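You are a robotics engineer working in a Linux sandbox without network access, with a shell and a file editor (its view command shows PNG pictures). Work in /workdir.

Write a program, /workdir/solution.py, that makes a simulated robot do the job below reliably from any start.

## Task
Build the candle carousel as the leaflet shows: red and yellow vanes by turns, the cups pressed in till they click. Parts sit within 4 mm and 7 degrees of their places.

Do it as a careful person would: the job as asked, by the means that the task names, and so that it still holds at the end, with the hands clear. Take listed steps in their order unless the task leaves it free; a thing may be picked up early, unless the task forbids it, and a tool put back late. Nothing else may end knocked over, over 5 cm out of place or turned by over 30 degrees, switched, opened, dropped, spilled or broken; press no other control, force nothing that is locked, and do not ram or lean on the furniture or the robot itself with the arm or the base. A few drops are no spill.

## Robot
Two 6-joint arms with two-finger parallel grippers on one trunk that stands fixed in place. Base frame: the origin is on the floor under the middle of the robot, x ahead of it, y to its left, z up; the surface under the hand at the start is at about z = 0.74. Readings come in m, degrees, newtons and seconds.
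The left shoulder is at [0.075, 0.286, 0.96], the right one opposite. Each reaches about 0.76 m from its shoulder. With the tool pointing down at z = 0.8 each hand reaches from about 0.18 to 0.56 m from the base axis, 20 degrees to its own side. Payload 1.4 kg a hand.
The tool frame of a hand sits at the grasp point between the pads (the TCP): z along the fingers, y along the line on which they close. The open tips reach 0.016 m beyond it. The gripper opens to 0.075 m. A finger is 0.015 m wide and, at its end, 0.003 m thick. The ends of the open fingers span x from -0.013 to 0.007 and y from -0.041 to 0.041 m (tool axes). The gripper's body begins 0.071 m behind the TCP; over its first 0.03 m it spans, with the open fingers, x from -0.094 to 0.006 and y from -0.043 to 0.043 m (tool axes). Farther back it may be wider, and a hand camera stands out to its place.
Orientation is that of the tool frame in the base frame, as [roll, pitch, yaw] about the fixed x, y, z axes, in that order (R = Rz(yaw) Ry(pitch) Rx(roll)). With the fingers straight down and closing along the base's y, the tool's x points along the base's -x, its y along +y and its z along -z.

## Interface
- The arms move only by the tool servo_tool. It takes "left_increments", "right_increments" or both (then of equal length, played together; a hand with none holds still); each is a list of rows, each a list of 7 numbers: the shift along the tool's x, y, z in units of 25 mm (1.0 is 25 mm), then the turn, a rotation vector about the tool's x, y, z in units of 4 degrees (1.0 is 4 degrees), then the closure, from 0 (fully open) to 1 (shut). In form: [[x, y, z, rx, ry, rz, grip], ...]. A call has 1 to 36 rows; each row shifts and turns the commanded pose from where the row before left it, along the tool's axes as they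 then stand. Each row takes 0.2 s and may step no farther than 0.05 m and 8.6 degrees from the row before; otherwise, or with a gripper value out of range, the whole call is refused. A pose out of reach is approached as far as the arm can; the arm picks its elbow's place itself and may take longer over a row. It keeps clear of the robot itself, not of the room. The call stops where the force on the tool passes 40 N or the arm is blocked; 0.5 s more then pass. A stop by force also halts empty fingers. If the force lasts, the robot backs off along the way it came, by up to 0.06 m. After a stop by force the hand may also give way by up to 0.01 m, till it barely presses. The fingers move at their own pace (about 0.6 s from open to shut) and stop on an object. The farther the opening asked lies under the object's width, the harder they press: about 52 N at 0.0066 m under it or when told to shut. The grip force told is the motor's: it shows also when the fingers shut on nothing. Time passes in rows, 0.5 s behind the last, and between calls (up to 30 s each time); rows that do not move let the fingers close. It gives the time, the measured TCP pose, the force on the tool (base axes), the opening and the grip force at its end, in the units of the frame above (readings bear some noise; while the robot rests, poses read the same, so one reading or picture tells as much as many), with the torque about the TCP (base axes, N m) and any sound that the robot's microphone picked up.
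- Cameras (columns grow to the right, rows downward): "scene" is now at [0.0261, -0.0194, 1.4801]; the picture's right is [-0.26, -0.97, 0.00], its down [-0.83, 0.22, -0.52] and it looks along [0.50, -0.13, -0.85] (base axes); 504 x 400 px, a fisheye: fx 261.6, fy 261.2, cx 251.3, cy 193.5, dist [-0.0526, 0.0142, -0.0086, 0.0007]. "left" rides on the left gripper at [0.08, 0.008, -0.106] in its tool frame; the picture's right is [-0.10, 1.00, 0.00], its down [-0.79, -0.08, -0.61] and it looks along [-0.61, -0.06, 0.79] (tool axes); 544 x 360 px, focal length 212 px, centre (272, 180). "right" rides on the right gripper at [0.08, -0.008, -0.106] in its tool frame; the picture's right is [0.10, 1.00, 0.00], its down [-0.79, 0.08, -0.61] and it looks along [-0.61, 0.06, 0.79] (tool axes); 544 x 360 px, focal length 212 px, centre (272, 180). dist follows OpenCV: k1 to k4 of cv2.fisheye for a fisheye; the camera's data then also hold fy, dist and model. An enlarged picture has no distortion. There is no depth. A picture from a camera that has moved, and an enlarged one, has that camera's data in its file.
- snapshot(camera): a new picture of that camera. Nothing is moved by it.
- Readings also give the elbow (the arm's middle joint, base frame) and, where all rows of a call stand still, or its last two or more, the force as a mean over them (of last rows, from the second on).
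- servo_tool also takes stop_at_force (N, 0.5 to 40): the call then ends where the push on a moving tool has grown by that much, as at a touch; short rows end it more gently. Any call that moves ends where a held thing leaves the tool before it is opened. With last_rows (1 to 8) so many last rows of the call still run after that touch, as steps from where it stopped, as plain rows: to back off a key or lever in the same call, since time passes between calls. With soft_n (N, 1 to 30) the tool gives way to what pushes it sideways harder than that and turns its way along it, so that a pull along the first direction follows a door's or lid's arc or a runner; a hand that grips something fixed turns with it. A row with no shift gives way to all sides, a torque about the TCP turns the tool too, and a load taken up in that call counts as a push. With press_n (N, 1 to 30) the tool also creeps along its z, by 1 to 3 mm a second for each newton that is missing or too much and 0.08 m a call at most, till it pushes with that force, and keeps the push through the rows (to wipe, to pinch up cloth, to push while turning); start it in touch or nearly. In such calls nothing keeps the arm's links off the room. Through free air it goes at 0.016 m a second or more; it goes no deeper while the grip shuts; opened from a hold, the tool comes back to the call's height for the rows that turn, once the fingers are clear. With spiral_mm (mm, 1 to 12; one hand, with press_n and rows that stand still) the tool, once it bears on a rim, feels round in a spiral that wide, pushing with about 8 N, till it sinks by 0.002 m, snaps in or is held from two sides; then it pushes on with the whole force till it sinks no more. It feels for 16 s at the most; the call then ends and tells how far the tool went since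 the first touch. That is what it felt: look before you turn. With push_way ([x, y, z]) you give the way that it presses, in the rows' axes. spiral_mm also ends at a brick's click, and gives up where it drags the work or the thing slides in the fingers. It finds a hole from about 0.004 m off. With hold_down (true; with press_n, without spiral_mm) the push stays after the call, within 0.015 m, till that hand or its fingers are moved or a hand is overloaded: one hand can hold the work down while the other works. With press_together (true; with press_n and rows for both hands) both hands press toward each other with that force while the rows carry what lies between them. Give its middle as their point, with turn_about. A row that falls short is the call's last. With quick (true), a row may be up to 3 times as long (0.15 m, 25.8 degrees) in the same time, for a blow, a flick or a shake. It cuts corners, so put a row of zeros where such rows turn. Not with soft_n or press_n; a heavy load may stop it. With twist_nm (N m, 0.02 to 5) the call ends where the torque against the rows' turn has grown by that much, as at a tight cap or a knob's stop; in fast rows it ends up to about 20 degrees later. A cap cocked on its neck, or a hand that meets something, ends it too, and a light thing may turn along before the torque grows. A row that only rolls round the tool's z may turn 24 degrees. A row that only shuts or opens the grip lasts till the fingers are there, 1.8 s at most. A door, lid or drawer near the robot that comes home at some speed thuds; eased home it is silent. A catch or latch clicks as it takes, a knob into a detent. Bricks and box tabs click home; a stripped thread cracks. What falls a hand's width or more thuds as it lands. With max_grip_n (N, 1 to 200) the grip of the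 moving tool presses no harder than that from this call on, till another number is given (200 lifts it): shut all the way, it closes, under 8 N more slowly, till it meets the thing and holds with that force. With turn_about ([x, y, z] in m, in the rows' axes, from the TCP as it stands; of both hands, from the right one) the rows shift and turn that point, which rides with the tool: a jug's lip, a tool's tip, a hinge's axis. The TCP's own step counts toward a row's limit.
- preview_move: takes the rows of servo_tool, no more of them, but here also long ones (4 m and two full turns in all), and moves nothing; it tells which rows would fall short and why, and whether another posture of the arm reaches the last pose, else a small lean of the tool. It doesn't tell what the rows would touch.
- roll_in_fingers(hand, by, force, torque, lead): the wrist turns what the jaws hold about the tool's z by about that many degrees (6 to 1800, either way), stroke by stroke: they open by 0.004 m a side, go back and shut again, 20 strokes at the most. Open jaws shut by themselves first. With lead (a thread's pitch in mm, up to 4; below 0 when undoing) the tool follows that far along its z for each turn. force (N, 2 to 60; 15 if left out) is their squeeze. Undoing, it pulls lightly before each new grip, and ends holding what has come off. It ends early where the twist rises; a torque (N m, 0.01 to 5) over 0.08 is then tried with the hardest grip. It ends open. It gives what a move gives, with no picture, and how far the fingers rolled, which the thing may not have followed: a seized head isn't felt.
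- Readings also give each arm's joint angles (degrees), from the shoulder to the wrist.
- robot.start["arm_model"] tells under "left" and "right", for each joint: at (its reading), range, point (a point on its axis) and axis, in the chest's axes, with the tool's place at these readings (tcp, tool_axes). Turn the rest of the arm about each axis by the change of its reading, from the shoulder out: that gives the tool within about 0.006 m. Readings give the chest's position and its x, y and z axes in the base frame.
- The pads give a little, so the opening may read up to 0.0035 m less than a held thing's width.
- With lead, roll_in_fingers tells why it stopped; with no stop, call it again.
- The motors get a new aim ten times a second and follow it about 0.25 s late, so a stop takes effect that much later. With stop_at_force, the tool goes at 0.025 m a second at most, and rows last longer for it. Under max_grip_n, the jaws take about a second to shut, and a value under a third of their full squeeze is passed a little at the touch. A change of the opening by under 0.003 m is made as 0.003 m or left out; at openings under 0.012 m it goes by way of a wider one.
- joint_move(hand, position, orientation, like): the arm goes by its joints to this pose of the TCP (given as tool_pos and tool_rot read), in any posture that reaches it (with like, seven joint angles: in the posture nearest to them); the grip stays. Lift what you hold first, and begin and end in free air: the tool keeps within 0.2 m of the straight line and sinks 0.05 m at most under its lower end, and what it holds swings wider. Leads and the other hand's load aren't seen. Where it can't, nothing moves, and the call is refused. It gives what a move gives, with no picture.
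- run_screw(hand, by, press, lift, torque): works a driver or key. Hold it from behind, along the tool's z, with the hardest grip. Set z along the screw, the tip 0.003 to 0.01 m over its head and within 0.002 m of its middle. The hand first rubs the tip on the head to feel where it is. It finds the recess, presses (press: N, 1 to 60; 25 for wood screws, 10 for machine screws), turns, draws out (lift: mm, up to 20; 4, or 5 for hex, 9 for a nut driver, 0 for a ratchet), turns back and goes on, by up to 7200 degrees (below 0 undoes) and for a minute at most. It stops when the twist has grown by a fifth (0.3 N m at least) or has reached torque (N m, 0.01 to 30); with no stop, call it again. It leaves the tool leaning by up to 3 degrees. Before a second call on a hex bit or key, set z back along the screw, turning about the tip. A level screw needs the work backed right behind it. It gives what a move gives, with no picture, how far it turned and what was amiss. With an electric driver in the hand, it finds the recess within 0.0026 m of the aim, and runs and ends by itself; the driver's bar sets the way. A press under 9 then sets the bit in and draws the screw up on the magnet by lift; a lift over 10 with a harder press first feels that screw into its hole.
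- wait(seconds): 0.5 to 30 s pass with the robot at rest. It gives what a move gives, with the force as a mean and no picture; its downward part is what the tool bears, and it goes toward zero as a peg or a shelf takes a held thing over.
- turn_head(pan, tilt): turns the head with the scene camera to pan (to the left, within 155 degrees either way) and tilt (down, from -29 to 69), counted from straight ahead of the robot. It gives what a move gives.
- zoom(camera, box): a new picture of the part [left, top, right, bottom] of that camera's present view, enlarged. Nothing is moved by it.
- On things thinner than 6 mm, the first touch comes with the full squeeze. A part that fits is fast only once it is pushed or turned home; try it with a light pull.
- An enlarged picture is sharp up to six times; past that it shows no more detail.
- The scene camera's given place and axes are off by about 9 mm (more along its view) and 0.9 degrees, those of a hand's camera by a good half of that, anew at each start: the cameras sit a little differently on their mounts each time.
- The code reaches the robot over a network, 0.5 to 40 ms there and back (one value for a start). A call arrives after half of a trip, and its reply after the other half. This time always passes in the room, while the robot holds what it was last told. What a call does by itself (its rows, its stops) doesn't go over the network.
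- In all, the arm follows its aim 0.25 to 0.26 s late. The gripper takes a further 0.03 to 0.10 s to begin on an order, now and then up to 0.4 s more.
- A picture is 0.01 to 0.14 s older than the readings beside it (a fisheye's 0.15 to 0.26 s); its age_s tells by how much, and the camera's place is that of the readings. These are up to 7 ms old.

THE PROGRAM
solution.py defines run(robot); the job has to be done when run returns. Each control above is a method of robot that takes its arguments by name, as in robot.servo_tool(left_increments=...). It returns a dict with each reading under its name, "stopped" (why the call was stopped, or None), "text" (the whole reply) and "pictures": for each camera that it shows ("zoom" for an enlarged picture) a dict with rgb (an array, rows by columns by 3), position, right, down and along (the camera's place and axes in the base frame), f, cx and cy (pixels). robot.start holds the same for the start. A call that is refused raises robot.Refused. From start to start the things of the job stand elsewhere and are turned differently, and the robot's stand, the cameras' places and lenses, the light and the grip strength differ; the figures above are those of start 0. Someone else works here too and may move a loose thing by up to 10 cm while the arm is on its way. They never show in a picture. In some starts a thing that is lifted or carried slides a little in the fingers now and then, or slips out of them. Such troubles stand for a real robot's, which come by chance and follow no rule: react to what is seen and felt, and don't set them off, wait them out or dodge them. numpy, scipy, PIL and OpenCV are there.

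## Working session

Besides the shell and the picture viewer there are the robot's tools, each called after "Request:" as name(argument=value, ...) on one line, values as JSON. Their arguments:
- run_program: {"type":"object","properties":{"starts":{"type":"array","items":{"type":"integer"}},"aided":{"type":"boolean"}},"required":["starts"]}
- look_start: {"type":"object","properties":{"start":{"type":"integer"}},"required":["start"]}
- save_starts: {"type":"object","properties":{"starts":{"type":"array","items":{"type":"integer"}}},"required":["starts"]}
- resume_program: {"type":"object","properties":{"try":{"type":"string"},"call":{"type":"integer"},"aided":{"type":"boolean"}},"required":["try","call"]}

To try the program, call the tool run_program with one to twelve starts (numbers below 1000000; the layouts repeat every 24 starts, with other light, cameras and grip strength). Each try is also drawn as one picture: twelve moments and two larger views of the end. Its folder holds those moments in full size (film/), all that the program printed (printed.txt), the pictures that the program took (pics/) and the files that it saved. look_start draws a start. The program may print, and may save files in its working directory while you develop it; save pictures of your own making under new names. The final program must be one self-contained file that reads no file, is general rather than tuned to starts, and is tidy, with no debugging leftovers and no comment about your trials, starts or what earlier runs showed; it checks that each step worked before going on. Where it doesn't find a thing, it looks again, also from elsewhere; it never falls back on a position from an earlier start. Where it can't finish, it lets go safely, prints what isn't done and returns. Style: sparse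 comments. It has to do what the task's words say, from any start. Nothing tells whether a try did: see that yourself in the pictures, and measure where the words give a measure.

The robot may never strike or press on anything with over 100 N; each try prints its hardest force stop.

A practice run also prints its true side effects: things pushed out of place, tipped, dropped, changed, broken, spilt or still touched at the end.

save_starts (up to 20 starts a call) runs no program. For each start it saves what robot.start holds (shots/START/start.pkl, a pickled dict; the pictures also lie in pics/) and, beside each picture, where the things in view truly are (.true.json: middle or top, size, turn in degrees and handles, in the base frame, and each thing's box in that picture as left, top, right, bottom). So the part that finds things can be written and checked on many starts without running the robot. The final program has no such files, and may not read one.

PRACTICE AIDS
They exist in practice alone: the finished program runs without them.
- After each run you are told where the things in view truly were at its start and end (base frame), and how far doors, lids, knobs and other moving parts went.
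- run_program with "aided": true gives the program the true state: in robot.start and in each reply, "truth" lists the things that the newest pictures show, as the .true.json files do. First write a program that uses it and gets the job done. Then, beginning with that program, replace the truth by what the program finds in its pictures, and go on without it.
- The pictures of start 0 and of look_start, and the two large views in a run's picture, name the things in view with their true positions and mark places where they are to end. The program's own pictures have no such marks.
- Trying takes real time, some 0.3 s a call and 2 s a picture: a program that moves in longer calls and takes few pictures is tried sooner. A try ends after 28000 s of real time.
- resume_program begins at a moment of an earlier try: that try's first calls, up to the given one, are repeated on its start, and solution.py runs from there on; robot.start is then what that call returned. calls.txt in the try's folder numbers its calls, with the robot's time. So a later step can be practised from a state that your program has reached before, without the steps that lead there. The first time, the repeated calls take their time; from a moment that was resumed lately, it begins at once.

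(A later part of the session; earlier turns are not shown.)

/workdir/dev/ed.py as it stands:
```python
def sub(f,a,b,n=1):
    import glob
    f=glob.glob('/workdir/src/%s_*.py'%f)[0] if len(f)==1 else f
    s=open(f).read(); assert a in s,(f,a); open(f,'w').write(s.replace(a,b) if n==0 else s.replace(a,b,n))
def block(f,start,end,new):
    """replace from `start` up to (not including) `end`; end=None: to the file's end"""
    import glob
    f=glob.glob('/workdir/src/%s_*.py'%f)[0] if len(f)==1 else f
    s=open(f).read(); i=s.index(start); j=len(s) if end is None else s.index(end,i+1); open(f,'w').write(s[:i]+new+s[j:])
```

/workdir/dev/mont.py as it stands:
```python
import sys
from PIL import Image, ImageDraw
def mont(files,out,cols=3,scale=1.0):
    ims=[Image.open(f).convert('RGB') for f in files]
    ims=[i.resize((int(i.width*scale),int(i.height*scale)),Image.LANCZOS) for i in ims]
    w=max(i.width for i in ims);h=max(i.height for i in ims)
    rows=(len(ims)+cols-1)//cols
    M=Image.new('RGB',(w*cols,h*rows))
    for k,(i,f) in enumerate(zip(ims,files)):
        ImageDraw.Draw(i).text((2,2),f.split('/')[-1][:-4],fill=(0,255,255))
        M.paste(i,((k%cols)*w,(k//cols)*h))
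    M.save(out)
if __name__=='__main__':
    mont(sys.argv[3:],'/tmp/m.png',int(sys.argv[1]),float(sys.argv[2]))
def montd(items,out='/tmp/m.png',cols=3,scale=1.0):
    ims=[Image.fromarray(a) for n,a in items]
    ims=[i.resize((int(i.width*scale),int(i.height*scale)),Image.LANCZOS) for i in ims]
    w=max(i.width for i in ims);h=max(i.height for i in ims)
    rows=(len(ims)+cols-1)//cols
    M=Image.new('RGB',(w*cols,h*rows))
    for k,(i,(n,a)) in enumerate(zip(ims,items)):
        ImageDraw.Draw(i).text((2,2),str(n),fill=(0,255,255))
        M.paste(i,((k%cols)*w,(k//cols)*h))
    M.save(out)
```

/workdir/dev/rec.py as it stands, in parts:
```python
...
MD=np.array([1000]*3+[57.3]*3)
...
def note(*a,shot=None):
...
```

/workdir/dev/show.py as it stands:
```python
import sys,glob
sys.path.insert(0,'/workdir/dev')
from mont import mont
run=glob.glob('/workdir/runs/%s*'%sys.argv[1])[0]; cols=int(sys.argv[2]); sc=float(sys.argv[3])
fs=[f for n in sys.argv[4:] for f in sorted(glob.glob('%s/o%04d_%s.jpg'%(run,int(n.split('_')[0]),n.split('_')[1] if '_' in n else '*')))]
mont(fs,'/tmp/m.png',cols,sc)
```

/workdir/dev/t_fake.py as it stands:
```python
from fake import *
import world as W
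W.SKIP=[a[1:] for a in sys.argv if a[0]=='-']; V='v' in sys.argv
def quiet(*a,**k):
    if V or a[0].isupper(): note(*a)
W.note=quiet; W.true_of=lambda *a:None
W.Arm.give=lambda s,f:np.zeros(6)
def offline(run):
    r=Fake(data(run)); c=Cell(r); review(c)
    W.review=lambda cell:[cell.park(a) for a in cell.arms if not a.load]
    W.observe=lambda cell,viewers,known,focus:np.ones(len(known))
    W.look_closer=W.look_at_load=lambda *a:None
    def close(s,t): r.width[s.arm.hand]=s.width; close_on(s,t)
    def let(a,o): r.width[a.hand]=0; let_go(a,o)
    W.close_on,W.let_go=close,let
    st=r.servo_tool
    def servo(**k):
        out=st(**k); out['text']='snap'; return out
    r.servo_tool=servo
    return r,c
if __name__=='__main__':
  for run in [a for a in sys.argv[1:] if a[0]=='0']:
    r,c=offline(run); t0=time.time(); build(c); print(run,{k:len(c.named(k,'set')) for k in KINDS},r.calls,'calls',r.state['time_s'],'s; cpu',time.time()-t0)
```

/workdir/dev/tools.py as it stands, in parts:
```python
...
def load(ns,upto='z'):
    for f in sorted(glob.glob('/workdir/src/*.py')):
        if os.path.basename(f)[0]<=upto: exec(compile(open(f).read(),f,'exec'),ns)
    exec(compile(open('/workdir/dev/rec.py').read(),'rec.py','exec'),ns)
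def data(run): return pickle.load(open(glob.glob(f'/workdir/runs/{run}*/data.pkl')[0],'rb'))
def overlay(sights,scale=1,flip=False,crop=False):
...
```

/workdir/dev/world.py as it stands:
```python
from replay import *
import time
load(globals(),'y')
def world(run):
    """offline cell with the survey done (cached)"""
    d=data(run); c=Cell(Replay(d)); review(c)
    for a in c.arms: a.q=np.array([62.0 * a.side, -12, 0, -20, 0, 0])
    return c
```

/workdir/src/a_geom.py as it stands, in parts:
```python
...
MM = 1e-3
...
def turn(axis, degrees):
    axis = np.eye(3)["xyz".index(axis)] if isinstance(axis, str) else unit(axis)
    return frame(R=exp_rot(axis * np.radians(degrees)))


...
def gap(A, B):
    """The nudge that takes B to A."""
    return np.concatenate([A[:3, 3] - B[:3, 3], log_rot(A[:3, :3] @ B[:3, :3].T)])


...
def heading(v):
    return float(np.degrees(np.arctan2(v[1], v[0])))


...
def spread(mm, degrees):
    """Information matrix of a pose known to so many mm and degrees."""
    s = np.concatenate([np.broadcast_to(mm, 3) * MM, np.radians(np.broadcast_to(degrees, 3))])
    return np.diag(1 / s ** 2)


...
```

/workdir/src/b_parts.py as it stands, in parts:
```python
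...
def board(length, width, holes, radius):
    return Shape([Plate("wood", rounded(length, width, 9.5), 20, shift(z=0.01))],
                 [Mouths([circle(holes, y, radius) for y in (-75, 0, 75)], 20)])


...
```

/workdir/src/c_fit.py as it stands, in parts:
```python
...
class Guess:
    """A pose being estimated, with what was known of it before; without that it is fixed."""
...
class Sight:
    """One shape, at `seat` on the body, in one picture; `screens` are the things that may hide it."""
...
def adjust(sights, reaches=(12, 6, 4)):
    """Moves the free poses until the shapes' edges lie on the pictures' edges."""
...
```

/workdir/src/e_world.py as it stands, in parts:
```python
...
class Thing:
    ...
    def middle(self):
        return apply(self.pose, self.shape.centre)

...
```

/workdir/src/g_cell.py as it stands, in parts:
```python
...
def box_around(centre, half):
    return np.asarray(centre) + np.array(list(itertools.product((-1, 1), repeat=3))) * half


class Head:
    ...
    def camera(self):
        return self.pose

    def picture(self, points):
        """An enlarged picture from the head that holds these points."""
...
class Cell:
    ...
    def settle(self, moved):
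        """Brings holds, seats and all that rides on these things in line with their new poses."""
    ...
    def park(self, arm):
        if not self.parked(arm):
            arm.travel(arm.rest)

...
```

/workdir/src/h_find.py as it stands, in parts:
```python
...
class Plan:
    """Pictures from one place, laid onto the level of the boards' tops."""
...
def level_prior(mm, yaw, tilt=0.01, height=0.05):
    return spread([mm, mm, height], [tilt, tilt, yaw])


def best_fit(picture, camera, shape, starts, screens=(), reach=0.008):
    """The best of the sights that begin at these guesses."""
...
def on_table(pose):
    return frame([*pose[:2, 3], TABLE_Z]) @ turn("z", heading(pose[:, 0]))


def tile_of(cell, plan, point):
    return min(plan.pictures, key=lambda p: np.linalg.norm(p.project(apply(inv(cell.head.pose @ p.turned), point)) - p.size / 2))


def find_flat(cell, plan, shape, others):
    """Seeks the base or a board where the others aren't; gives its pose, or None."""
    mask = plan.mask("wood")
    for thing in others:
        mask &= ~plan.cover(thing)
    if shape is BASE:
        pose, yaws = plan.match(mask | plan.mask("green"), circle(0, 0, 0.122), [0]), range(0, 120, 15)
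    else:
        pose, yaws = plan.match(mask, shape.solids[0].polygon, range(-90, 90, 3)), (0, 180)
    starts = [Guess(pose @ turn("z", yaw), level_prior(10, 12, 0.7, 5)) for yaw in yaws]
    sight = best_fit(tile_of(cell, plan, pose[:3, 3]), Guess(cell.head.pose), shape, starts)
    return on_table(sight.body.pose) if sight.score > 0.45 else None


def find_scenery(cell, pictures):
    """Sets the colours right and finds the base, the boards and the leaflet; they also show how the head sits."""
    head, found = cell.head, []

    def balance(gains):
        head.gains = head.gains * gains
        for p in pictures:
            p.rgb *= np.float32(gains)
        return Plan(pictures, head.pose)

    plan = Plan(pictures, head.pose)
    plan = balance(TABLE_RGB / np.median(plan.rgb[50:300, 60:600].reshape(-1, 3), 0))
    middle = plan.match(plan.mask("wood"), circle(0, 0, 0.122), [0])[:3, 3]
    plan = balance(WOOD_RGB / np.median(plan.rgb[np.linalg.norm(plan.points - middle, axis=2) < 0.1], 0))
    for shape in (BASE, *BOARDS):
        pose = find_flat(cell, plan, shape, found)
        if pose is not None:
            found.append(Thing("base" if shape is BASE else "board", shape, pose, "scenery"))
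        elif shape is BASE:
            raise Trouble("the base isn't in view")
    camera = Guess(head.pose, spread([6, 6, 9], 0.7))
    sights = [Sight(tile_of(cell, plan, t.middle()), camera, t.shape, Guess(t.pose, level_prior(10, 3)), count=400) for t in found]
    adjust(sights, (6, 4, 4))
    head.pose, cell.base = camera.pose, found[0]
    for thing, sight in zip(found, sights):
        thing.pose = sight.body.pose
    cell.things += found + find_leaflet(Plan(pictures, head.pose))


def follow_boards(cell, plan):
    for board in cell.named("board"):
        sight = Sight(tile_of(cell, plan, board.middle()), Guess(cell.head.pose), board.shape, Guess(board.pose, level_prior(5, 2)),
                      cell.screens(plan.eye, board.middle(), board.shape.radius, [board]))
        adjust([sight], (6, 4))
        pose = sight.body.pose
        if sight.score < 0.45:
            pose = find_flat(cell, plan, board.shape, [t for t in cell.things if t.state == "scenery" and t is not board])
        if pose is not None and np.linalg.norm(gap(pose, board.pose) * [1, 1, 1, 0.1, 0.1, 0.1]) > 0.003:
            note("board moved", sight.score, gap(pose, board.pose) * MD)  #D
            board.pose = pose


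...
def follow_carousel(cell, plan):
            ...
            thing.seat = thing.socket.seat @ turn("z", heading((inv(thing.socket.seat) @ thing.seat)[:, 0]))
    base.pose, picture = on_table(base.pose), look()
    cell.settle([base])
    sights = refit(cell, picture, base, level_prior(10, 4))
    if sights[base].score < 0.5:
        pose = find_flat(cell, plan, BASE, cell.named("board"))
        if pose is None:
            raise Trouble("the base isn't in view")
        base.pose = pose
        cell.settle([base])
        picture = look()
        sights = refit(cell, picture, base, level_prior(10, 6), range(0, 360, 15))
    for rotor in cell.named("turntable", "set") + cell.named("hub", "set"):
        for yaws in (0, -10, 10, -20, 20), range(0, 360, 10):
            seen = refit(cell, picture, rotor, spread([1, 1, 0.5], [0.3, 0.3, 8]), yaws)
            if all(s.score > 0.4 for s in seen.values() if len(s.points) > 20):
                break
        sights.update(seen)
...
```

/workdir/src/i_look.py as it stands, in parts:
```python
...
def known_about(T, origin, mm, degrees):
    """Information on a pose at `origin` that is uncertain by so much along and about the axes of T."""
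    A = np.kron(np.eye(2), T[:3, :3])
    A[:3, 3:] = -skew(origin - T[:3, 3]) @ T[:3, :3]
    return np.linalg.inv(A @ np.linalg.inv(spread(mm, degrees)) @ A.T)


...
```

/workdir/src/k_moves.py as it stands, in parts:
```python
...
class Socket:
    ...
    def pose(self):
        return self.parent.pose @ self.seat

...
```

View /workdir/runs/022_start9/film.png

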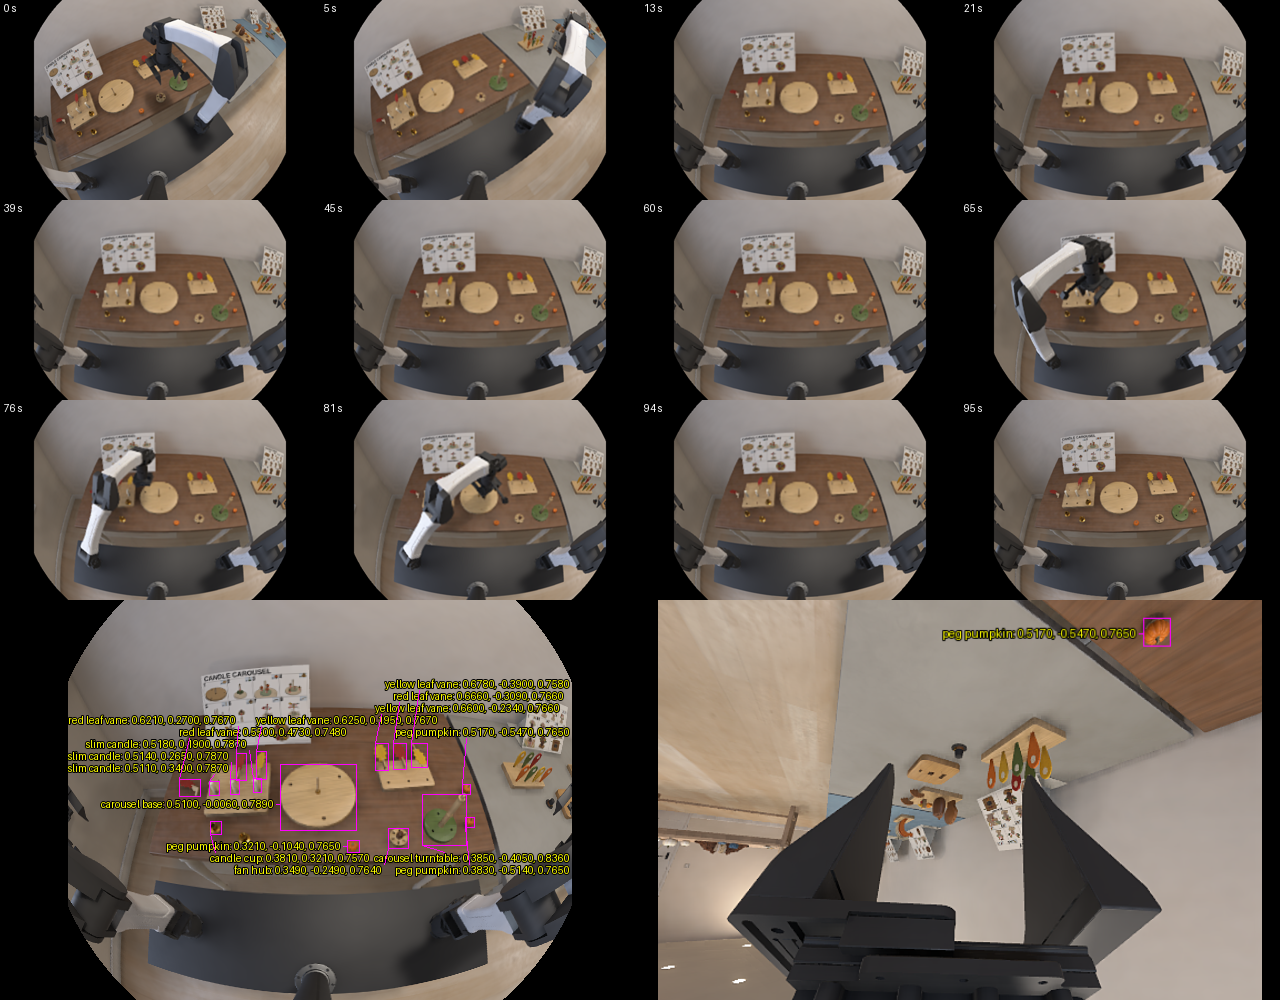

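```bash
cd /workdir/dev; python3 -c "
from mont import mont
r='/workdir/runs/022_start9/pics/'
mont([r+'%03d_zoom.png'%i for i in (6,7,8,56,57,58)],'/tmp/m.png',3,0.6)"; cat ../runs/022_start9/pics/007_zoom.json ../runs/022_start9/pics/057_zoom.json
```

```text
{"position": [0.0323, 0.0001, 1.4839], "right": [0.0014, -1.0, 0.0], "down": [-0.8285, -0.0012, -0.56], "along": [0.56, 0.0008, -0.8285], "f": 736.3, "cx": 251.6, "cy": 211.9, "age_s": 0.179}{"position": [0.0322, 0.0001, 1.4839], "right": [0.0015, -1.0, 0.0], "down": [-0.8285, -0.0012, -0.56], "along": [0.56, 0.0008, -0.8285], "f": 743.7, "cx": 252.6, "cy": 206.7, "age_s": 0.181}
```

View /tmp/m.png

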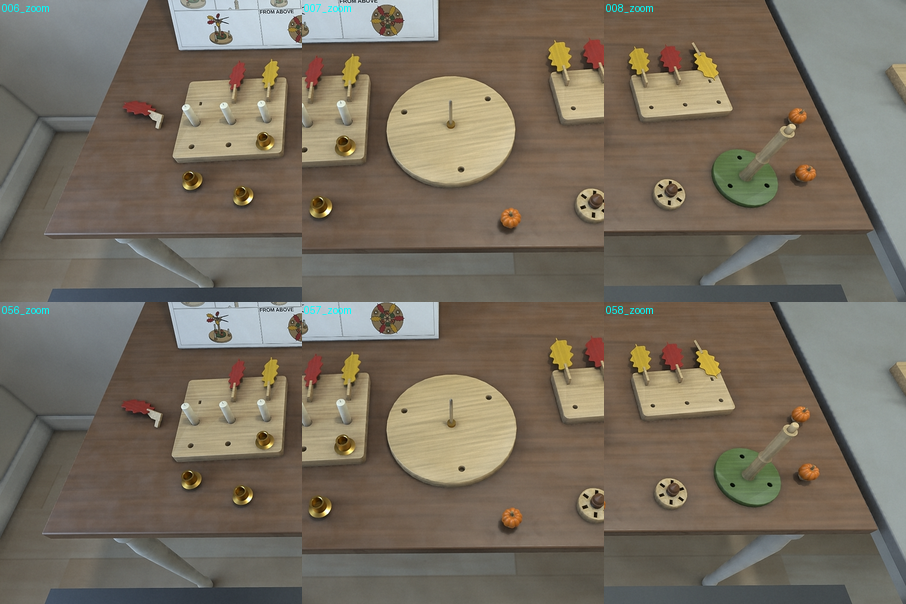

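```bash
cd /workdir/dev; cat replay.py tools.py t_find.py; cat ../runs/022_start9/pics/005_scene.json
```

```text
from tools import *
class Replay:
    """offline robot: zooms come from the recording with the nearest box, else are resampled from the tiles"""
    def __init__(s,d):
        s.start=d['start']; s.d=d; s.Z=[(np.array(l[1]['box']),p[1]) for l,p in zip([l for l in d['L'] if l[0]=='zoom'],[p for p in d['P'] if 'dist' not in p[1]]) if l[1]['camera']=='scene']
        s.state=[l[2] for l in d['L'] if l[0]=='turn_head'][0]; s.full=[p[1] for p in d['P'] if 'dist' in p[1]][0]; s.n=0
    def servo_tool(s,**k): return s.state
    def turn_head(s,**k): return s.state
    def snapshot(s,**k): return {'pictures':{'scene':s.full}}
    def zoom(s,camera,box):
        b=np.array(box); s.n+=1
        def cost(z):
            c=z[0]; m=(b[:2]+b[2:])/2; out=max(0,*(c[:2]-m+min(22,(b[2]-b[0])/2.5)),*(m-c[2:]+min(22,(b[2]-b[0])/2.5)))
            return out*10+abs((c[2]-c[0])-(b[2]-b[0]))*.5+.1*np.abs(c-b).max()
        return {'pictures':{'zoom':min(s.Z,key=cost)[1]}}
def truths(d): return list({(t['name'],tuple(t['centre'])):t for p in d['P'] for t in p[3] or []}.values())
import sys,pickle,glob,os
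sys.path.insert(0,'/workdir/dev')
import numpy as np, cv2
from mont import montd
np.set_printoptions(precision=2,suppress=True,linewidth=170)
def load(ns,upto='z'):
    for f in sorted(glob.glob('/workdir/src/*.py')):
        if os.path.basename(f)[0]<=upto: exec(compile(open(f).read(),f,'exec'),ns)
    exec(compile(open('/workdir/dev/rec.py').read(),'rec.py','exec'),ns)
def data(run): return pickle.load(open(glob.glob(f'/workdir/runs/{run}*/data.pkl')[0],'rb'))
def overlay(sights,scale=1,flip=False,crop=False):
    im=np.clip(sights[0].picture.rgb,0,255).astype(np.uint8); im=cv2.resize(im,None,fx=scale,fy=scale,interpolation=cv2.INTER_CUBIC)
    for s in sights:
        s.match(4)
        if not len(s.points): continue
        s.pull(1.0)
        for u,q in zip(s.pixels,s.support):
            cv2.circle(im,tuple(np.round(((u+0.5)*scale-0.5)*16).astype(int).tolist()),14,(0,255,0) if q>0.3 else (0,80,255),-1,cv2.LINE_AA,4)
    if crop:
        u=np.vstack([s.pixels for s in sights if len(s.points)])*scale; a=np.maximum(u.min(0)-20,0).astype(int); b=(u.max(0)+20).astype(int); im=im[a[1]:b[1],a[0]:b[0]]
    return im[::-1,::-1].copy() if flip else im
def shapefit(ns,build,par,sig,sights,iters=4,reach=5,verbose=True):
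    """joint fit of shape parameters (dict) and free poses"""
    bld=lambda p,key: build(p) if key is None else build(p,key)
    apply=ns['apply']; keys=[k for k in par if sig.get(k,sig['*'])>0]; p0=dict(par)
    free=list({id(g): g for s in sights for g in (s.camera, s.body) if g.known is not None}.values())
    slot={id(g):slice(6*i,6*i+6) for i,g in enumerate(free)}; n=6*len(free)
    for it in range(iters):
        SH={key:(bld(par,key),[bld({**par,k:par[k]+1e-3},key) for k in keys]) for key in {getattr(s,'key',None) for s in sights}}
        H=np.zeros((n+len(keys),)*2); b=np.zeros(n+len(keys)); rs=[]
        for g in free:
            H[slot[id(g)],slot[id(g)]]+=g.known; b[slot[id(g)]]+=g.known@ns['gap'](g.prior,g.pose)
        for i,k in enumerate(keys):
            w=1/sig.get(k,sig['*'])**2; H[n+i,n+i]+=w; b[n+i]+=w*(p0[k]-par[k])
        for s in sights:
            sh,ds=SH[getattr(s,'key',None)]; s.shape=sh; s.match(reach)
            if not len(s.points): continue
            r,w,Jb,Jc=s.pull(max(1.2,reach*0.45)); J=np.zeros((len(r),len(b))); rs.append(s.score)
            for g,P in ((s.body,Jb),(s.camera,Jc)):
                if g.known is not None: J[:,slot[id(g)]]+=P
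            for i,d in enumerate(ds):
                dP=np.zeros((len(r),3))
                for j in np.unique(s.solid):
                    m=s.solid==j; dv=(d.drawn[j].vertices-sh.drawn[j].vertices)[sh.drawn[j].edges[s.edge[m]]]
                    dP[m]=dv[:,0]*(1-s.along[m])+dv[:,1]*s.along[m]
                J[:,n+i]=((dP@s.body.pose[:3,:3].T)*Jb[:,:3]).sum(1)/1e-3
            w=w*4
            H+=J.T@(J*w[:,None]); b+=J.T@(r*w)
        C=np.linalg.inv(H); st=C@b
        for g in free: g.pose=ns['nudge'](g.pose,st[slot[id(g)]])
        par={**par,**{k:par[k]+st[n+i] for i,k in enumerate(keys)}}
    for s in sights: s.shape=bld(par,getattr(s,'key',None))
    if verbose: print('score %.2f'%np.mean(rs),' '.join('%s=%.2f(%.2f)'%(k,par[k],C[n+i,n+i]**.5) for i,k in enumerate(keys)))
    return par
from replay import *
import time
load(globals(),'h')
ims=[]
for run in sys.argv[1:]:
    d=data(run); R=Replay(d); c=Cell(R); t0=time.time(); review(c); T=truths(d); o=''
    b=[t for t in T if 'base' in t['name']][0]; off=c.base.middle()-b['centre']; off[2]=0
    for t in c.things:
        if not t.kind: continue
        cand=[x for x in T if x['name'].split()[-1]==t.kind.family]; x=min(cand,key=lambda x:np.linalg.norm(t.middle()-off-x['centre']),default=None)
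        e=np.linalg.norm(t.middle()-off-x['centre'])*1000 if x else 999; tilt=angle(t.pose[:3,2],UP)
        o+=' %s%s:%.2f/%s'%(t.name[:3],'H' if t.holder else '',t.sight.score,'%.0f'%e+('' if abs(tilt-x['tilt'])<7 else '!%d~%d'%(tilt,x['tilt'])) if e<50 else '?%d'%tilt)
        if t.sight.score<.6 or 6<e<50 or (e<50 and abs(tilt-x['tilt'])>=7): ims.append((run[-2:]+t.name,cv2.resize(overlay([t.sight],scale=2,crop=True),(200,200))))
    print(run,'%.0fs'%(time.time()-t0),R.n,len(c.things),o)
if ims: montd(ims[:32],cols=8)
{"position": [0.0323, 0.0001, 1.4839], "right": [0.0013, -1.0, 0.0], "down": [-0.8285, -0.0011, -0.56], "along": [0.56, 0.0008, -0.8285], "f": 261.6, "cx": 251.3, "cy": 193.5, "fy": 261.2, "dist": [-0.0526, 0.0142, -0.0086, 0.0007], "model": "fisheye", "age_s": 0.199}
```

```bash
cd /workdir/dev; cat > picrobot.py <<'E'
from tools import *
import json
class PicRobot:
    """offline robot that plays back a run's replies and pictures in order"""
    class Refused(Exception): pass
    def __init__(s,run):
        s.dir=glob.glob('/workdir/runs/%s*'%run)[0]; s.d=data(run); s.start=s.d['start']; s.i=0
        s.files=sorted(f for f in glob.glob(s.dir+'/pics/*.png') if not os.path.basename(f).startswith('000')); s.k=0
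    def pic(s,f):
        d=json.load(open(f[:-4]+'.json')); d['rgb']=cv2.imread(f)[...,::-1].copy(); return d
    def __getattr__(s,name):
        def f(**kw):
            l=s.d['L'][s.i]; s.i+=1; assert l[0]==name,(l[0],name,s.i)
            r=dict(l[2]); r['text']=l[3]
            if name in('zoom','snapshot'):
                r['pictures']={'zoom' if name=='zoom' else kw['camera']:s.pic(s.files[s.k])}; s.k+=1
            return r
        return f
E
cat > /tmp/t.py <<'E'
import sys; sys.path.insert(0,'/workdir/dev')
from picrobot import *
load(globals(),'y')
r=PicRobot('022_start9'); c=Cell(r)
for a in c.arms: c.park(a)
c.head=head=Head(c); told=head.pose
tiles = [head.picture(box_around([0.52, y, 0.76], [0.29, 0.24, 0])) for y in (0.4, 0, -0.4)]
find_scenery(c,tiles)
print(gap(head.pose,told)*MD)
for t in c.things: print(t.name,t.pose[:3,3],heading(t.pose[:,0]))
plan=Plan(tiles,head.pose)
ims=[]
for t in c.things[:3]:
    s=Sight(tile_of(c,plan,t.middle()),Guess(head.pose),t.shape,Guess(t.pose),count=400); ims.append((t.name,overlay([s],1.5))); print(s.score)
montd(ims,cols=3)
E
python3 /tmp/t.py
```

```text
[-9.1 -0.2  6.1 -0.1 -0.7  0.0]
base [0.5 0.0 0.7] 70.6654331078645
board [0.5 0.3 0.7] 3.798458824635676
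board [ 0.6 -0.3  0.7] 4.721436468044533
leaflet [0.8 0.3 0.7] 1.3078956016638017
0.23614533396013787
0.2935260975042365
0.16688112942122127
```

View /tmp/m.png

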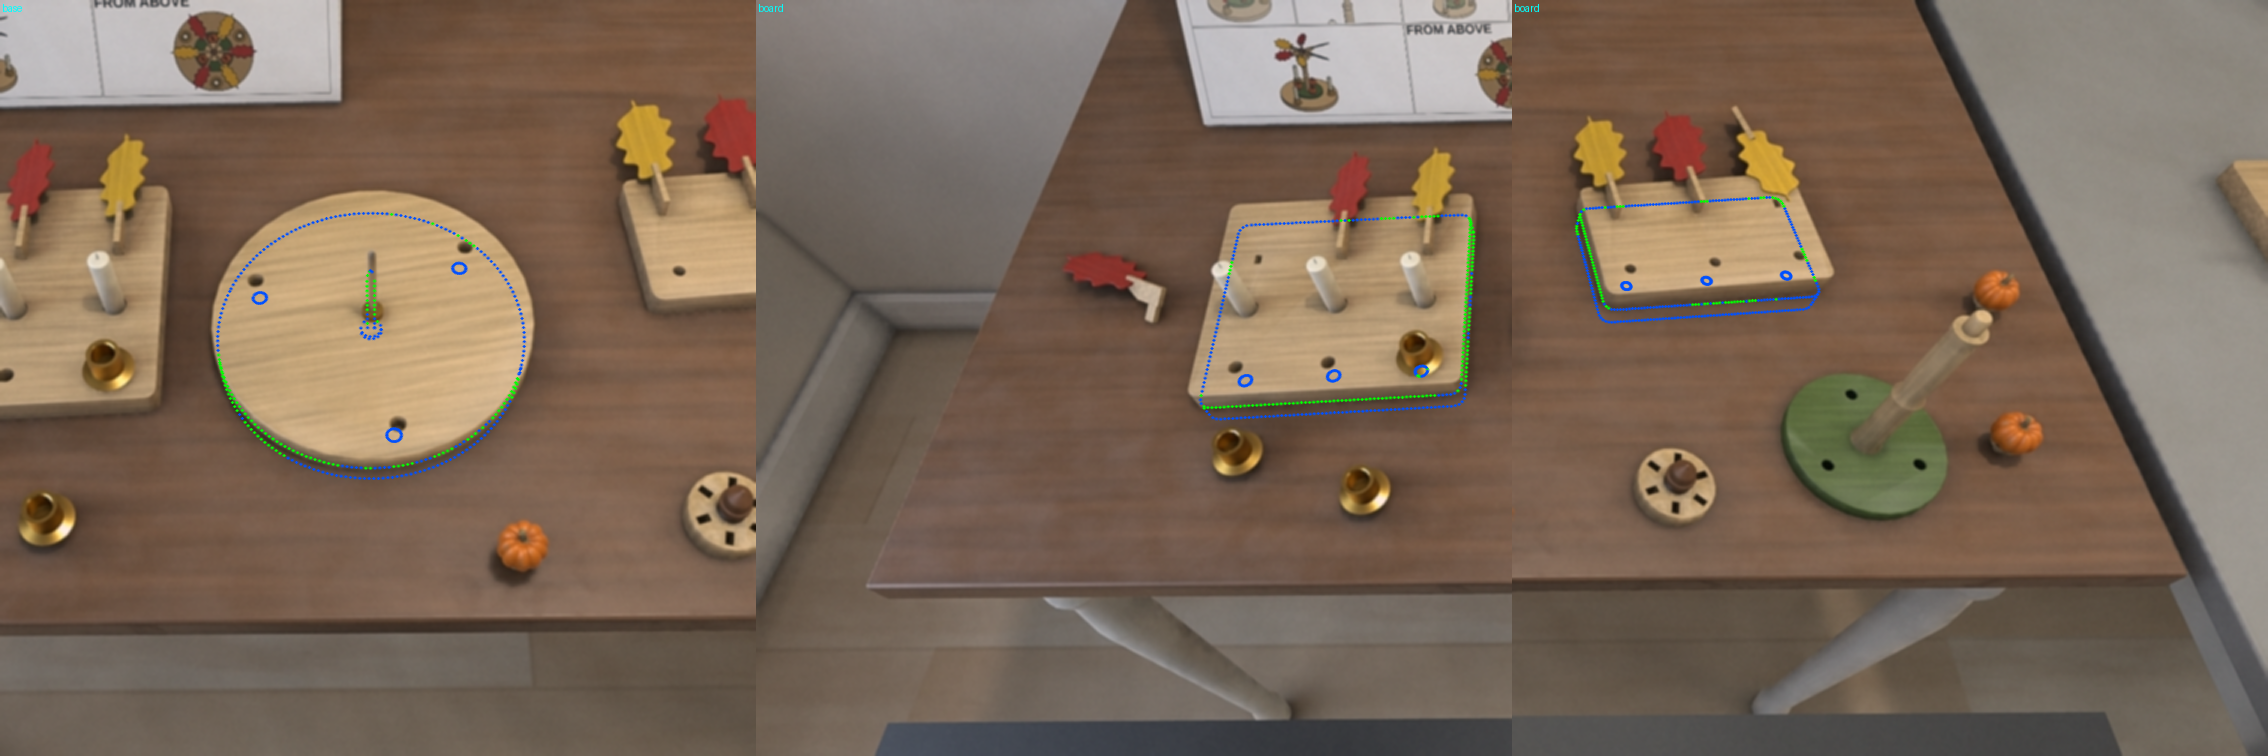

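```bash
cd /workdir/dev; cat > /tmp/e.py <<'E'
import sys; sys.path.insert(0,'/workdir/dev')
from ed import *
sub('h','''    starts = [Guess(pose @ turn("z", yaw), level_prior(10, 12, 0.7, 5)) for yaw in yaws]
    sight = best_fit(tile_of(cell, plan, pose[:3, 3]), Guess(cell.head.pose), shape, starts)
    return on_table(sight.body.pose) if sight.score > 0.45 else None''','''    starts = [Guess(pose @ turn("z", yaw), level_prior(15, 12, 0.8, 14)) for yaw in yaws]
    sight = best_fit(tile_of(cell, plan, pose[:3, 3]), Guess(cell.head.pose), shape, starts)
    note("flat", sight.score, sight.body.pose[:3, 3] / MM, shot=[sight])  #D
    return sight.body.pose if sight.score > 0.45 else None''')
sub('h','''    camera = Guess(head.pose, spread([6, 6, 9], 0.7))
    sights = [Sight(tile_of(cell, plan, t.middle()), camera, t.shape, Guess(t.pose, level_prior(10, 3)), count=400) for t in found]
    adjust(sights, (6, 4, 4))
''','''    camera = Guess(head.pose, known_about(head.pose, head.pose[:3, 3], (6, 6, 14), 0.7))
    sights = [Sight(tile_of(cell, plan, t.middle()), camera, t.shape, Guess(t.pose, level_prior(25, 3)), count=400) for t in found]
    for sight in sights:
        sight.body.prior = on_table(sight.body.pose)
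    adjust(sights, (6, 6, 4, 4))
    note("scenery", np.array([s.score for s in sights]), gap(camera.pose, head.pose) * MD, shot=sights)  #D
''')
sub('h','''        if pose is not None and np.linalg.norm(gap(pose, board.pose) * [1, 1, 1, 0.1, 0.1, 0.1]) > 0.003:
            note("board moved", sight.score, gap(pose, board.pose) * MD)  #D
            board.pose = pose''','''        if pose is not None and np.linalg.norm(gap(pose, board.pose) * [1, 1, 0, 0, 0, 0.1]) > 0.003:
            note("board moved", sight.score, gap(pose, board.pose) * MD)  #D
            board.pose = on_table(pose)''')
sub('h','''        base.pose = pose
        cell.settle([base])''','''        base.pose = on_table(pose)
        cell.settle([base])''')
E
python3 /tmp/e.py; python3 /tmp/t.py; sed -i "s/load(globals(),'h')/load(globals(),'y')/" t_find.py; python3 t_find.py 013_start{2,3,6,7,8,11} 014_start{1,4} | cut -c1-300
```

```text
  flat 0.84 [505.5 4.3 769.0]
  flat 0.73 [524.8 277.4 770.6]
  flat 0.72 [586.5 -306.2 772.5]
  scenery [0.83 0.74 0.72] [12.0 -0.5 -25.6 0.3 0.6 -0.1]
[ 12.0  -0.5 -25.6   0.3   0.6  -0.1]
base [0.5 0.0 0.7] 70.9238357220671
board [0.5 0.3 0.7] 3.227450183745898
board [ 0.6 -0.3  0.7] 5.374800767796661
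leaflet [0.8 0.2 0.7] 0.8343455755468058
0.8302371305504581
0.7346263911415204
0.7154546274786298
  flat 0.83 [466.1 41.4 728.4]
  flat 0.73 [477.9 354.5 736.0]
  flat 0.75 [502.7 -240.7 729.3]
  scenery [0.83 0.73 0.75] [-4.5 1.1 11.0 -0.6 0.1 0.1]
013_start2 21s 14 21  tur:0.81/4 redH:0.79/5 redH:0.79/3 red:0.75/4 pum:0.76/3 pum:0.73/3 pum:0.69/5 yelH:0.83/2 yel:0.80/4 yel:0.83/3 canH:0.71/1 canH:0.70/2 canH:0.69/2 cupH:0.73/?0 cup:0.76/?0 cup:0.74/2 hub:0.87/3
  flat 0.81 [481.7 82.4 721.2]
  flat 0.76 [468.3 376.5 723.7]
  flat 0.74 [540.2 -205.0 723.1]
  scenery [0.81 0.75 0.73] [-6.6 -0.3 13.1 0.2 -0.5 -0.0]
013_start3 15s 11 21  tur:0.80/1 redH:0.79/4 redH:0.78/3 red:0.76/2 pum:0.73/1 pum:0.65/1 pum:0.65/1 yelH:0.84/3 yelH:0.81/3 yel:0.86/2 canH:0.70/2 canH:0.70/2 canH:0.68/2 cup:0.77/?0 cup:0.74/1 cup:0.74/?0 hub:0.86/0
  flat 0.82 [503.1 -11.2 732.8]
  flat 0.69 [500.2 266.2 733.6]
  flat 0.74 [535.4 -294.8 733.7]
  scenery [0.82 0.69 0.74] [-3.0 -0.3 9.6 0.2 0.4 -0.0]
013_start6 15s 13 21  tur:0.80/6 redH:0.79/3 red:0.86/7 redH:0.77/6 pum:0.75/3 pum:0.77/4 pum:0.71/4 yelH:0.83/6 yel:0.84/5 yel:0.83/5 canH:0.71/5 canH:0.71/5 canH:0.69/6 cupH:0.72/?0 cup:0.75/?0 cup:0.74/6 hub:0.87/3
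  flat 0.81 [511.1 43.7 744.8]
  flat 0.78 [504.3 338.1 751.0]
  flat 0.72 [477.7 -204.1 744.1]
  scenery [0.82 0.78 0.71] [2.6 0.9 -6.8 -0.6 -0.1 0.1]
013_start7 15s 12 21  tur:0.80/4 redH:0.79/4 redH:0.75/1 redH:0.73/1 pum:0.74/2 pum:0.66/3 pum:0.66/4 yelH:0.85/4 yelH:0.82/1 yel:0.91/2 canH:0.71/2 canH:0.71/2 canH:0.69/2 cup:0.75/?0 cup:0.74/?0 cup:0.71/2 hub:0.88/3
  flat 0.81 [494.7 -16.4 741.3]
  flat 0.75 [553.9 253.2 740.3]
  flat 0.71 [544.8 -314.6 742.2]
  scenery [0.82 0.76 0.71] [0.1 -0.3 3.0 0.2 0.5 -0.0]
013_start8 20s 15 21  tur:0.77/7 redH:0.78/8 red:0.82/9 red:0.83/6 pum:0.75/3 pumH:0.65/2 pum:0.63/7 yelH:0.80/7 yel:0.90/3 yel:0.85/9 canH:0.71/6 canH:0.70/6 canH:0.69/7 cup:0.73/?0 cup:0.75/?41 cup:0.57/7 hub:0.91/4
  flat 0.87 [510.3 35.2 741.8]
  flat 0.74 [435.6 339.9 744.4]
  flat 0.71 [487.0 -254.6 744.0]
  scenery [0.86 0.74 0.73] [1.6 -0.2 -4.1 0.1 -0.1 -0.0]
013_start11 20s 13 21  tur:0.83/2 redH:0.78/2 redH:0.78/3 redH:0.77/2 pum:0.75/1 pum:0.74/2 pum:0.67/3 yelH:0.85/3 yelH:0.81/2 yel:0.83/2 canH:0.72/2 canH:0.71/2 canH:0.70/1 cup:0.77/?0 cup:0.74/?0 cup:0.78/1 hub:0.89/1
  flat 0.81 [465.2 -27.1 753.3]
  flat 0.71 [429.7 267.5 754.4]
  flat 0.75 [500.8 -313.3 755.7]
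  scenery [0.80 0.68 0.75] [5.8 -0.0 -12.5 0.0 0.3 -0.0]
014_start1 19s 11 21  tur:0.79/5 redH:0.79/6 redH:0.78/2 red:0.78/2 pum:0.77/2 pum:0.72/2 pum:0.69/4 yelH:0.83/6 yelH:0.82/2 yelH:0.82/4 canH:0.74/2 canH:0.73/2 canH:0.69/3 cup:0.70/3 cup:0.70/?0 cup:0.69/?0 hub:0.80/4
  flat 0.64 [460.4 83.4 746.4]
  flat 0.71 [454.7 366.9 746.6]
  flat 0.69 [504.0 -189.6 756.8]
  scenery [0.63 0.71 0.69] [4.0 -0.9 -8.9 0.6 0.2 -0.1]
014_start4 15s 13 21  tur:0.78/2 redH:0.79/3 redH:0.77/4 red:0.78/3 pum:0.74/2 pumH:0.65/2 pum:0.66/2 yelH:0.85/3 yelH:0.80/3 yel:0.82/2 canH:0.71/2 canH:0.70/2 canH:0.69/2 cupH:0.73/?0 cup:0.74/3 cup:0.73/?0 hub:0.87/1
```

```bash
cd /workdir; grep -n "CHECKPOINT\|ROUTE\|TROUBLE\|final\|carousel\|TEXT" runs/022_start8/log.txt | cut -c1-220 | tail -50
```

```text
1:46 60/107 carousel [0.78] [0.49 -0.02] [61.0]
2:72 96/153 carousel [0.79] [0.49 -0.02] [61.0]
3:73 97/154 CHECKPOINT 73 turntable
4:73 97/155 ROUTE turntable 1.29 right 0.65 [1.3 0.8 121.3]  right 0.64 [-1.5 0.0 121.3] lean 50.20 50.00
9:85 114/174 CHECKPOINT 85 turntable
10:85 114/174 ROUTE turntable 0.21 right 0.00 [0.6 0.5 119.9]  right 0.21 [0.6 0.5 119.9] lean 50.40 50.00
27:119 157/248 final 0.54 1.31 0.09 ([0.488, -0.004, 0.862], 0, 131.0, [0.766, 0.957])
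28:125 166/261 carousel [0.80 0.75] [0.49 -0.02] [61.0, -140.3]
29:126 167/262 CHECKPOINT 126 hub
30:126 167/263 ROUTE hub 2.38 right 1.68 [-2.0 -5.4 17.9]  right 0.70 [-5.8 0.0 17.9] lean 39.80 40.09
35:138 186/284 CHECKPOINT 138 hub
36:138 186/284 ROUTE hub 0.32 right 0.00 [-1.9 -5.3 16.2]  right 0.32 [-1.9 -5.3 16.2] lean 39.28 39.99
52:164 219/332 final 0.62 1.10 0.41 ([0.488, -0.004, 0.965], 0, -150.0, [0.941, 0.989])
53:170 228/345 carousel [0.83 0.75 0.87] [0.49 -0.02] [61.1, -140.2, -31.5]
54:171 230/346 CHECKPOINT 171 red vane
55:171 230/348 ROUTE red vane 2.39 left 1.41 [6.9 0.0 32.4]  left 0.98 [6.9 0.0 32.4] lean 37.57 40.01
60:184 250/366 CHECKPOINT 184 red vane
61:184 250/366 ROUTE red vane 0.81 left 0.00 [10.7 -0.3 31.2]  left 0.81 [10.7 -0.3 31.2] lean 38.23 36.95
77:215 287/415 final 0.70 1.08 2.64 ([0.553, -0.04, 0.961], 4, -29.0, [0.936, 0.986])
78:221 297/427 carousel [0.83 0.74 0.83 0.73] [0.49 -0.02] [61.1, -140.2, -30.4]
79:222 298/428 CHECKPOINT 222 red vane
80:222 298/429 ROUTE red vane 2.66 left 1.18 [2.5 0.0 36.5] meet right 0.48 [56.9 -1.7 28.2] lean 28.82 69.87
85:239 322/453 CHECKPOINT 239 red vane
86:239 322/453 ROUTE red vane 1.49 left 0.00 [5.5 -0.1 34.6] meet right 0.48 [56.9 -1.7 28.2] lean 27.82 69.87
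91:258 357/493 CHECKPOINT 258 red vane
92:258 357/494 ROUTE red vane 0.41 right 0.00 [56.7 -1.1 28.3]  right 0.41 [56.7 -1.1 28.3] lean 59.02 69.36
108:283 385/531 final 0.33 1.51 1.34 ([0.425, -0.044, 0.963], 3, -148.0, [0.939, 0.986])
109:289 395/543 carousel [0.79 0.75 0.76 0.70 0.71] [0.49 -0.02] [61.0, -140.1, -28.7]
110:290 397/544 CHECKPOINT 290 red vane
111:290 397/545 ROUTE red vane 5.13 right 3.06 [-1.5 0.0 32.5]  right 2.07 [-1.5 0.0 32.5] lean 48.45 60.70
116:308 424/572 CHECKPOINT 308 red vane
117:308 424/572 ROUTE red vane 1.11 right 0.00 [-1.7 0.1 36.2]  right 1.11 [-1.7 0.1 36.2] lean 48.95 60.43
118:309 427/577 TROUBLE the red vane can't be fitted as it is held
120:316 430/588 carousel [0.82 0.74 0.65 0.74 0.63] [0.49 -0.02] [61.2, -140.1, -28.6]
121:317 433/590 CHECKPOINT 317 red vane
122:317 433/590 ROUTE red vane 1.07 right 0.00 [1.0 0.2 36.7]  right 1.07 [1.0 0.2 36.7] lean 61.06 60.73
123:318 434/591 TROUBLE the red vane can't be fitted as it is held
125:325 437/602 carousel [0.83 0.74 0.65 0.74 0.62] [0.49 -0.02] [61.0, -140.1, -28.6]
126:326 439/604 CHECKPOINT 326 red vane
127:326 439/605 ROUTE red vane 1.11 right 0.00 [-1.4 0.1 36.3]  right 1.11 [-1.4 0.1 36.3] lean 61.05 60.60
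128:327 440/606 TROUBLE the red vane can't be fitted as it is held
130:334 443/618 carousel [0.82 0.74 0.64 0.73 0.64] [0.49 -0.02] [61.1, -140.0, -28.6]
131:335 446/620 CHECKPOINT 335 red vane
132:335 446/620 ROUTE red vane 1.10 right 0.00 [-0.7 0.2 36.5]  right 1.10 [-0.7 0.2 36.5] lean 60.63 60.58
133:336 447/621 TROUBLE the red vane can't be fitted as it is held
135:343 450/631 carousel [0.82 0.74 0.65 0.73 0.62] [0.49 -0.02] [61.0, -140.1, -28.5]
```

```bash
cd /workdir/dev; (time python3 t_fake.py 013_start3 013_start8 2>&1 | grep -v "flat\|scenery" | cut -c1-170) > /tmp/a.txt 2>&1 & cd /workdir/dev; time python3 t_fake.py 013_start6 013_start11 2>&1 | grep -v "flat\|scenery" | cut -c1-170 > /tmp/b.txt; wait; grep -v "0.00 \[" /tmp/a.txt /tmp/b.txt -h
```

```text
  ROUTE turntable 1.34 right 0.68 [0.5 1.4 121.3]  right 0.66 [-1.5 0.0 121.3] lean 50.12 50.00
  ROUTE pumpkin 1.25 right 0.49 [-6.0 -3.4 32.8]  right 0.76 [-6.9 0.0 32.8] lean 50.10 50.00
  ROUTE pumpkin 1.32 right 0.51 [-3.4 -6.0 32.8]  right 0.81 [-6.9 0.0 32.8] lean 50.04 50.00
there is no way to bring the pumpkin to its place
  TROUBLE there is no way to bring the pumpkin to its place
there is no way to bring the pumpkin to its place
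  TROUBLE there is no way to bring the pumpkin to its place
there is no way to bring the pumpkin to its place
  TROUBLE there is no way to bring the pumpkin to its place
there is no way to bring the pumpkin to its place
  TROUBLE there is no way to bring the pumpkin to its place
013_start3 {'turntable': 1, 'pumpkin': 2, 'cup': 0, 'candle': 0, 'hub': 0, 'red vane': 0, 'yellow vane': 0} 93 calls 156.19999999999996 s; cpu 9.950983762741089
  ROUTE turntable 1.30 right 0.66 [1.3 0.8 121.3]  right 0.64 [-1.5 0.0 121.3] lean 50.13 50.00
  ROUTE pumpkin 1.23 right 0.48 [-4.4 5.3 32.8]  right 0.75 [-6.9 0.0 32.8] lean 50.07 50.00
  ROUTE pumpkin 1.33 left 0.57 [0.0 5.8 33.9]  left 0.76 [-5.8 0.0 33.9] lean 39.99 40.00
  ROUTE pumpkin 1.96 right 0.98 [-3.9 -6.8 31.5]  right 0.98 [-7.8 0.0 31.5] lean 60.06 60.00
  ROUTE cup 1.17 left 0.50 [-0.8 4.4 35.8]  left 0.67 [-4.5 0.0 35.8] lean 30.05 30.00
  ROUTE cup 1.27 left 0.58 [-0.0 6.9 33.8]  left 0.69 [-6.9 0.0 33.8] lean 7.37 50.00
  ROUTE cup 1.94 right 1.27 [6.5 2.4 33.8]  right 0.67 [-6.9 0.0 33.8] lean 49.83 50.00
  ROUTE candle 0.49 left 0.23 [-1.0 0.8 63.5]  left 0.25 [-1.3 0.0 63.5] lean 41.01 40.00
  ROUTE candle 0.52 left 0.23 [-1.3 0.0 63.5]  left 0.28 [-1.3 0.0 63.5] lean 42.43 40.00
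  ROUTE candle 0.66 left 0.25 [-1.4 -0.5 63.3]  left 0.41 [-1.5 0.0 63.3] lean 52.11 50.00
  ROUTE hub 2.38 right 1.62 [-0.8 -4.4 18.8]  right 0.76 [-4.5 0.0 18.8] lean 29.83 30.00
  ROUTE red vane 2.06 left 1.03 [6.9 -0.0 32.4]  left 1.03 [6.9 0.0 32.4] lean 47.16 40.00
  ROUTE red vane 2.71 left 1.20 [0.9 0.0 35.4] meet right 0.54 [56.9 -1.7 28.2] lean 38.60 70.96
  ROUTE red vane 4.21 right 2.20 [-1.5 0.0 32.5]  right 2.01 [-1.5 0.0 32.5] lean 42.53 60.00
the red vane can't be fitted as it is held
  TROUBLE the red vane can't be fitted as it is held
the red vane can't be fitted as it is held
  TROUBLE the red vane can't be fitted as it is held
the red vane can't be fitted as it is held
  TROUBLE the red vane can't be fitted as it is held
the red vane can't be fitted as it is held
  TROUBLE the red vane can't be fitted as it is held
013_start8 {'turntable': 1, 'pumpkin': 3, 'cup': 3, 'candle': 3, 'hub': 1, 'red vane': 2, 'yellow vane': 0} 406 calls 719.9000000000003 s; cpu 45.076491832733154

real	1m33.719s
user	1m31.440s
sys	0m0.955s
  ROUTE turntable 1.29 right 0.65 [-1.5 0.3 121.3]  right 0.64 [-1.5 0.0 121.3] lean 50.00 50.00
  ROUTE pumpkin 1.28 right 0.51 [-5.3 -4.4 32.8]  right 0.77 [-6.9 0.0 32.8] lean 50.11 50.00
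  ROUTE pumpkin 1.36 right 0.57 [-3.4 -6.0 32.8]  right 0.78 [-6.9 0.0 32.8] lean 49.99 50.00
  ROUTE pumpkin 2.66 right 0.71 [0.0 6.9 32.8]  right 1.95 [-6.9 0.0 32.8] lean 21.47 50.00
  ROUTE cup 1.15 left 0.49 [-0.8 -4.4 35.8]  left 0.67 [-4.5 0.0 35.8] lean 30.02 30.00
  ROUTE cup 1.21 left 0.50 [-3.4 -2.9 35.8]  left 0.71 [-4.5 0.0 35.8] lean 30.03 30.00
  ROUTE cup 1.45 right 0.78 [-2.4 -6.5 33.8]  right 0.67 [-6.9 0.0 33.8] lean 49.83 50.00
  ROUTE candle 0.54 left 0.24 [-1.2 -0.4 63.5]  left 0.30 [-1.3 0.0 63.5] lean 42.15 40.00
  ROUTE candle 0.56 left 0.24 [-1.0 0.8 63.5]  left 0.32 [-1.3 0.0 63.5] lean 40.51 40.00
  ROUTE candle 0.73 right 0.43 [-0.9 -1.5 63.0]  right 0.29 [-1.7 0.0 63.0] lean 61.90 60.00
  ROUTE hub 2.34 right 1.65 [-4.4 -3.7 17.9]  right 0.69 [-5.8 0.0 17.9] lean 39.94 40.00
  ROUTE red vane 1.00 right 0.69 [53.6 -2.4 28.6]  right 0.31 [53.6 -2.4 28.6] lean 62.04 61.51
  ROUTE red vane 2.10 left 0.86 [-3.1 0.0 32.4] meet right 0.33 [56.5 -2.0 28.4] lean 46.89 67.12
there is no way to bring the red vane to its place
  TROUBLE there is no way to bring the red vane to its place
there is no way to bring the red vane to its place
  TROUBLE there is no way to bring the red vane to its place
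there is no way to bring the red vane to its place
  TROUBLE there is no way to bring the red vane to its place
there is no way to bring the red vane to its place
  TROUBLE there is no way to bring the red vane to its place
013_start6 {'turntable': 1, 'pumpkin': 3, 'cup': 3, 'candle': 3, 'hub': 1, 'red vane': 2, 'yellow vane': 0} 379 calls 667.6000000000008 s; cpu 43.88651084899902
  ROUTE turntable 1.31 right 0.66 [-1.3 0.8 121.3]  right 0.65 [-1.5 0.0 121.3] lean 50.09 50.00
  ROUTE pumpkin 1.25 right 0.49 [-6.0 -3.4 32.8]  right 0.76 [-6.9 0.0 32.8] lean 50.13 50.00
  ROUTE pumpkin 1.35 left 0.61 [0.0 6.9 32.8]  left 0.75 [-6.9 0.0 32.8] lean 50.00 50.00
  ROUTE pumpkin 1.97 right 0.62 [-2.4 -6.5 32.8]  right 1.35 [-6.9 0.0 32.8] lean 49.98 50.00
  ROUTE cup 1.21 left 0.55 [-0.8 4.4 35.8]  left 0.66 [-4.5 0.0 35.8] lean 29.98 30.00
  ROUTE cup 1.25 left 0.55 [-0.8 -4.4 35.8]  left 0.70 [-4.5 0.0 35.8] lean 30.10 30.00
there is no way to bring the cup to its place
  TROUBLE there is no way to bring the cup to its place
there is no way to bring the cup to its place
  TROUBLE there is no way to bring the cup to its place
there is no way to bring the cup to its place
  TROUBLE there is no way to bring the cup to its place
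there is no way to bring the cup to its place
  TROUBLE there is no way to bring the cup to its place
013_start11 {'turntable': 1, 'pumpkin': 3, 'cup': 2, 'candle': 0, 'hub': 0, 'red vane': 0, 'yellow vane': 0} 170 calls 295.3000000000001 s; cpu 15.293396711349487
real	1m39.227s
user	3m9.345s
sys	0m1.631s
```

```bash
cd /workdir/dev; python3 show.py 022_start3 2 1.2 230 236
```

```text
(no output)
```

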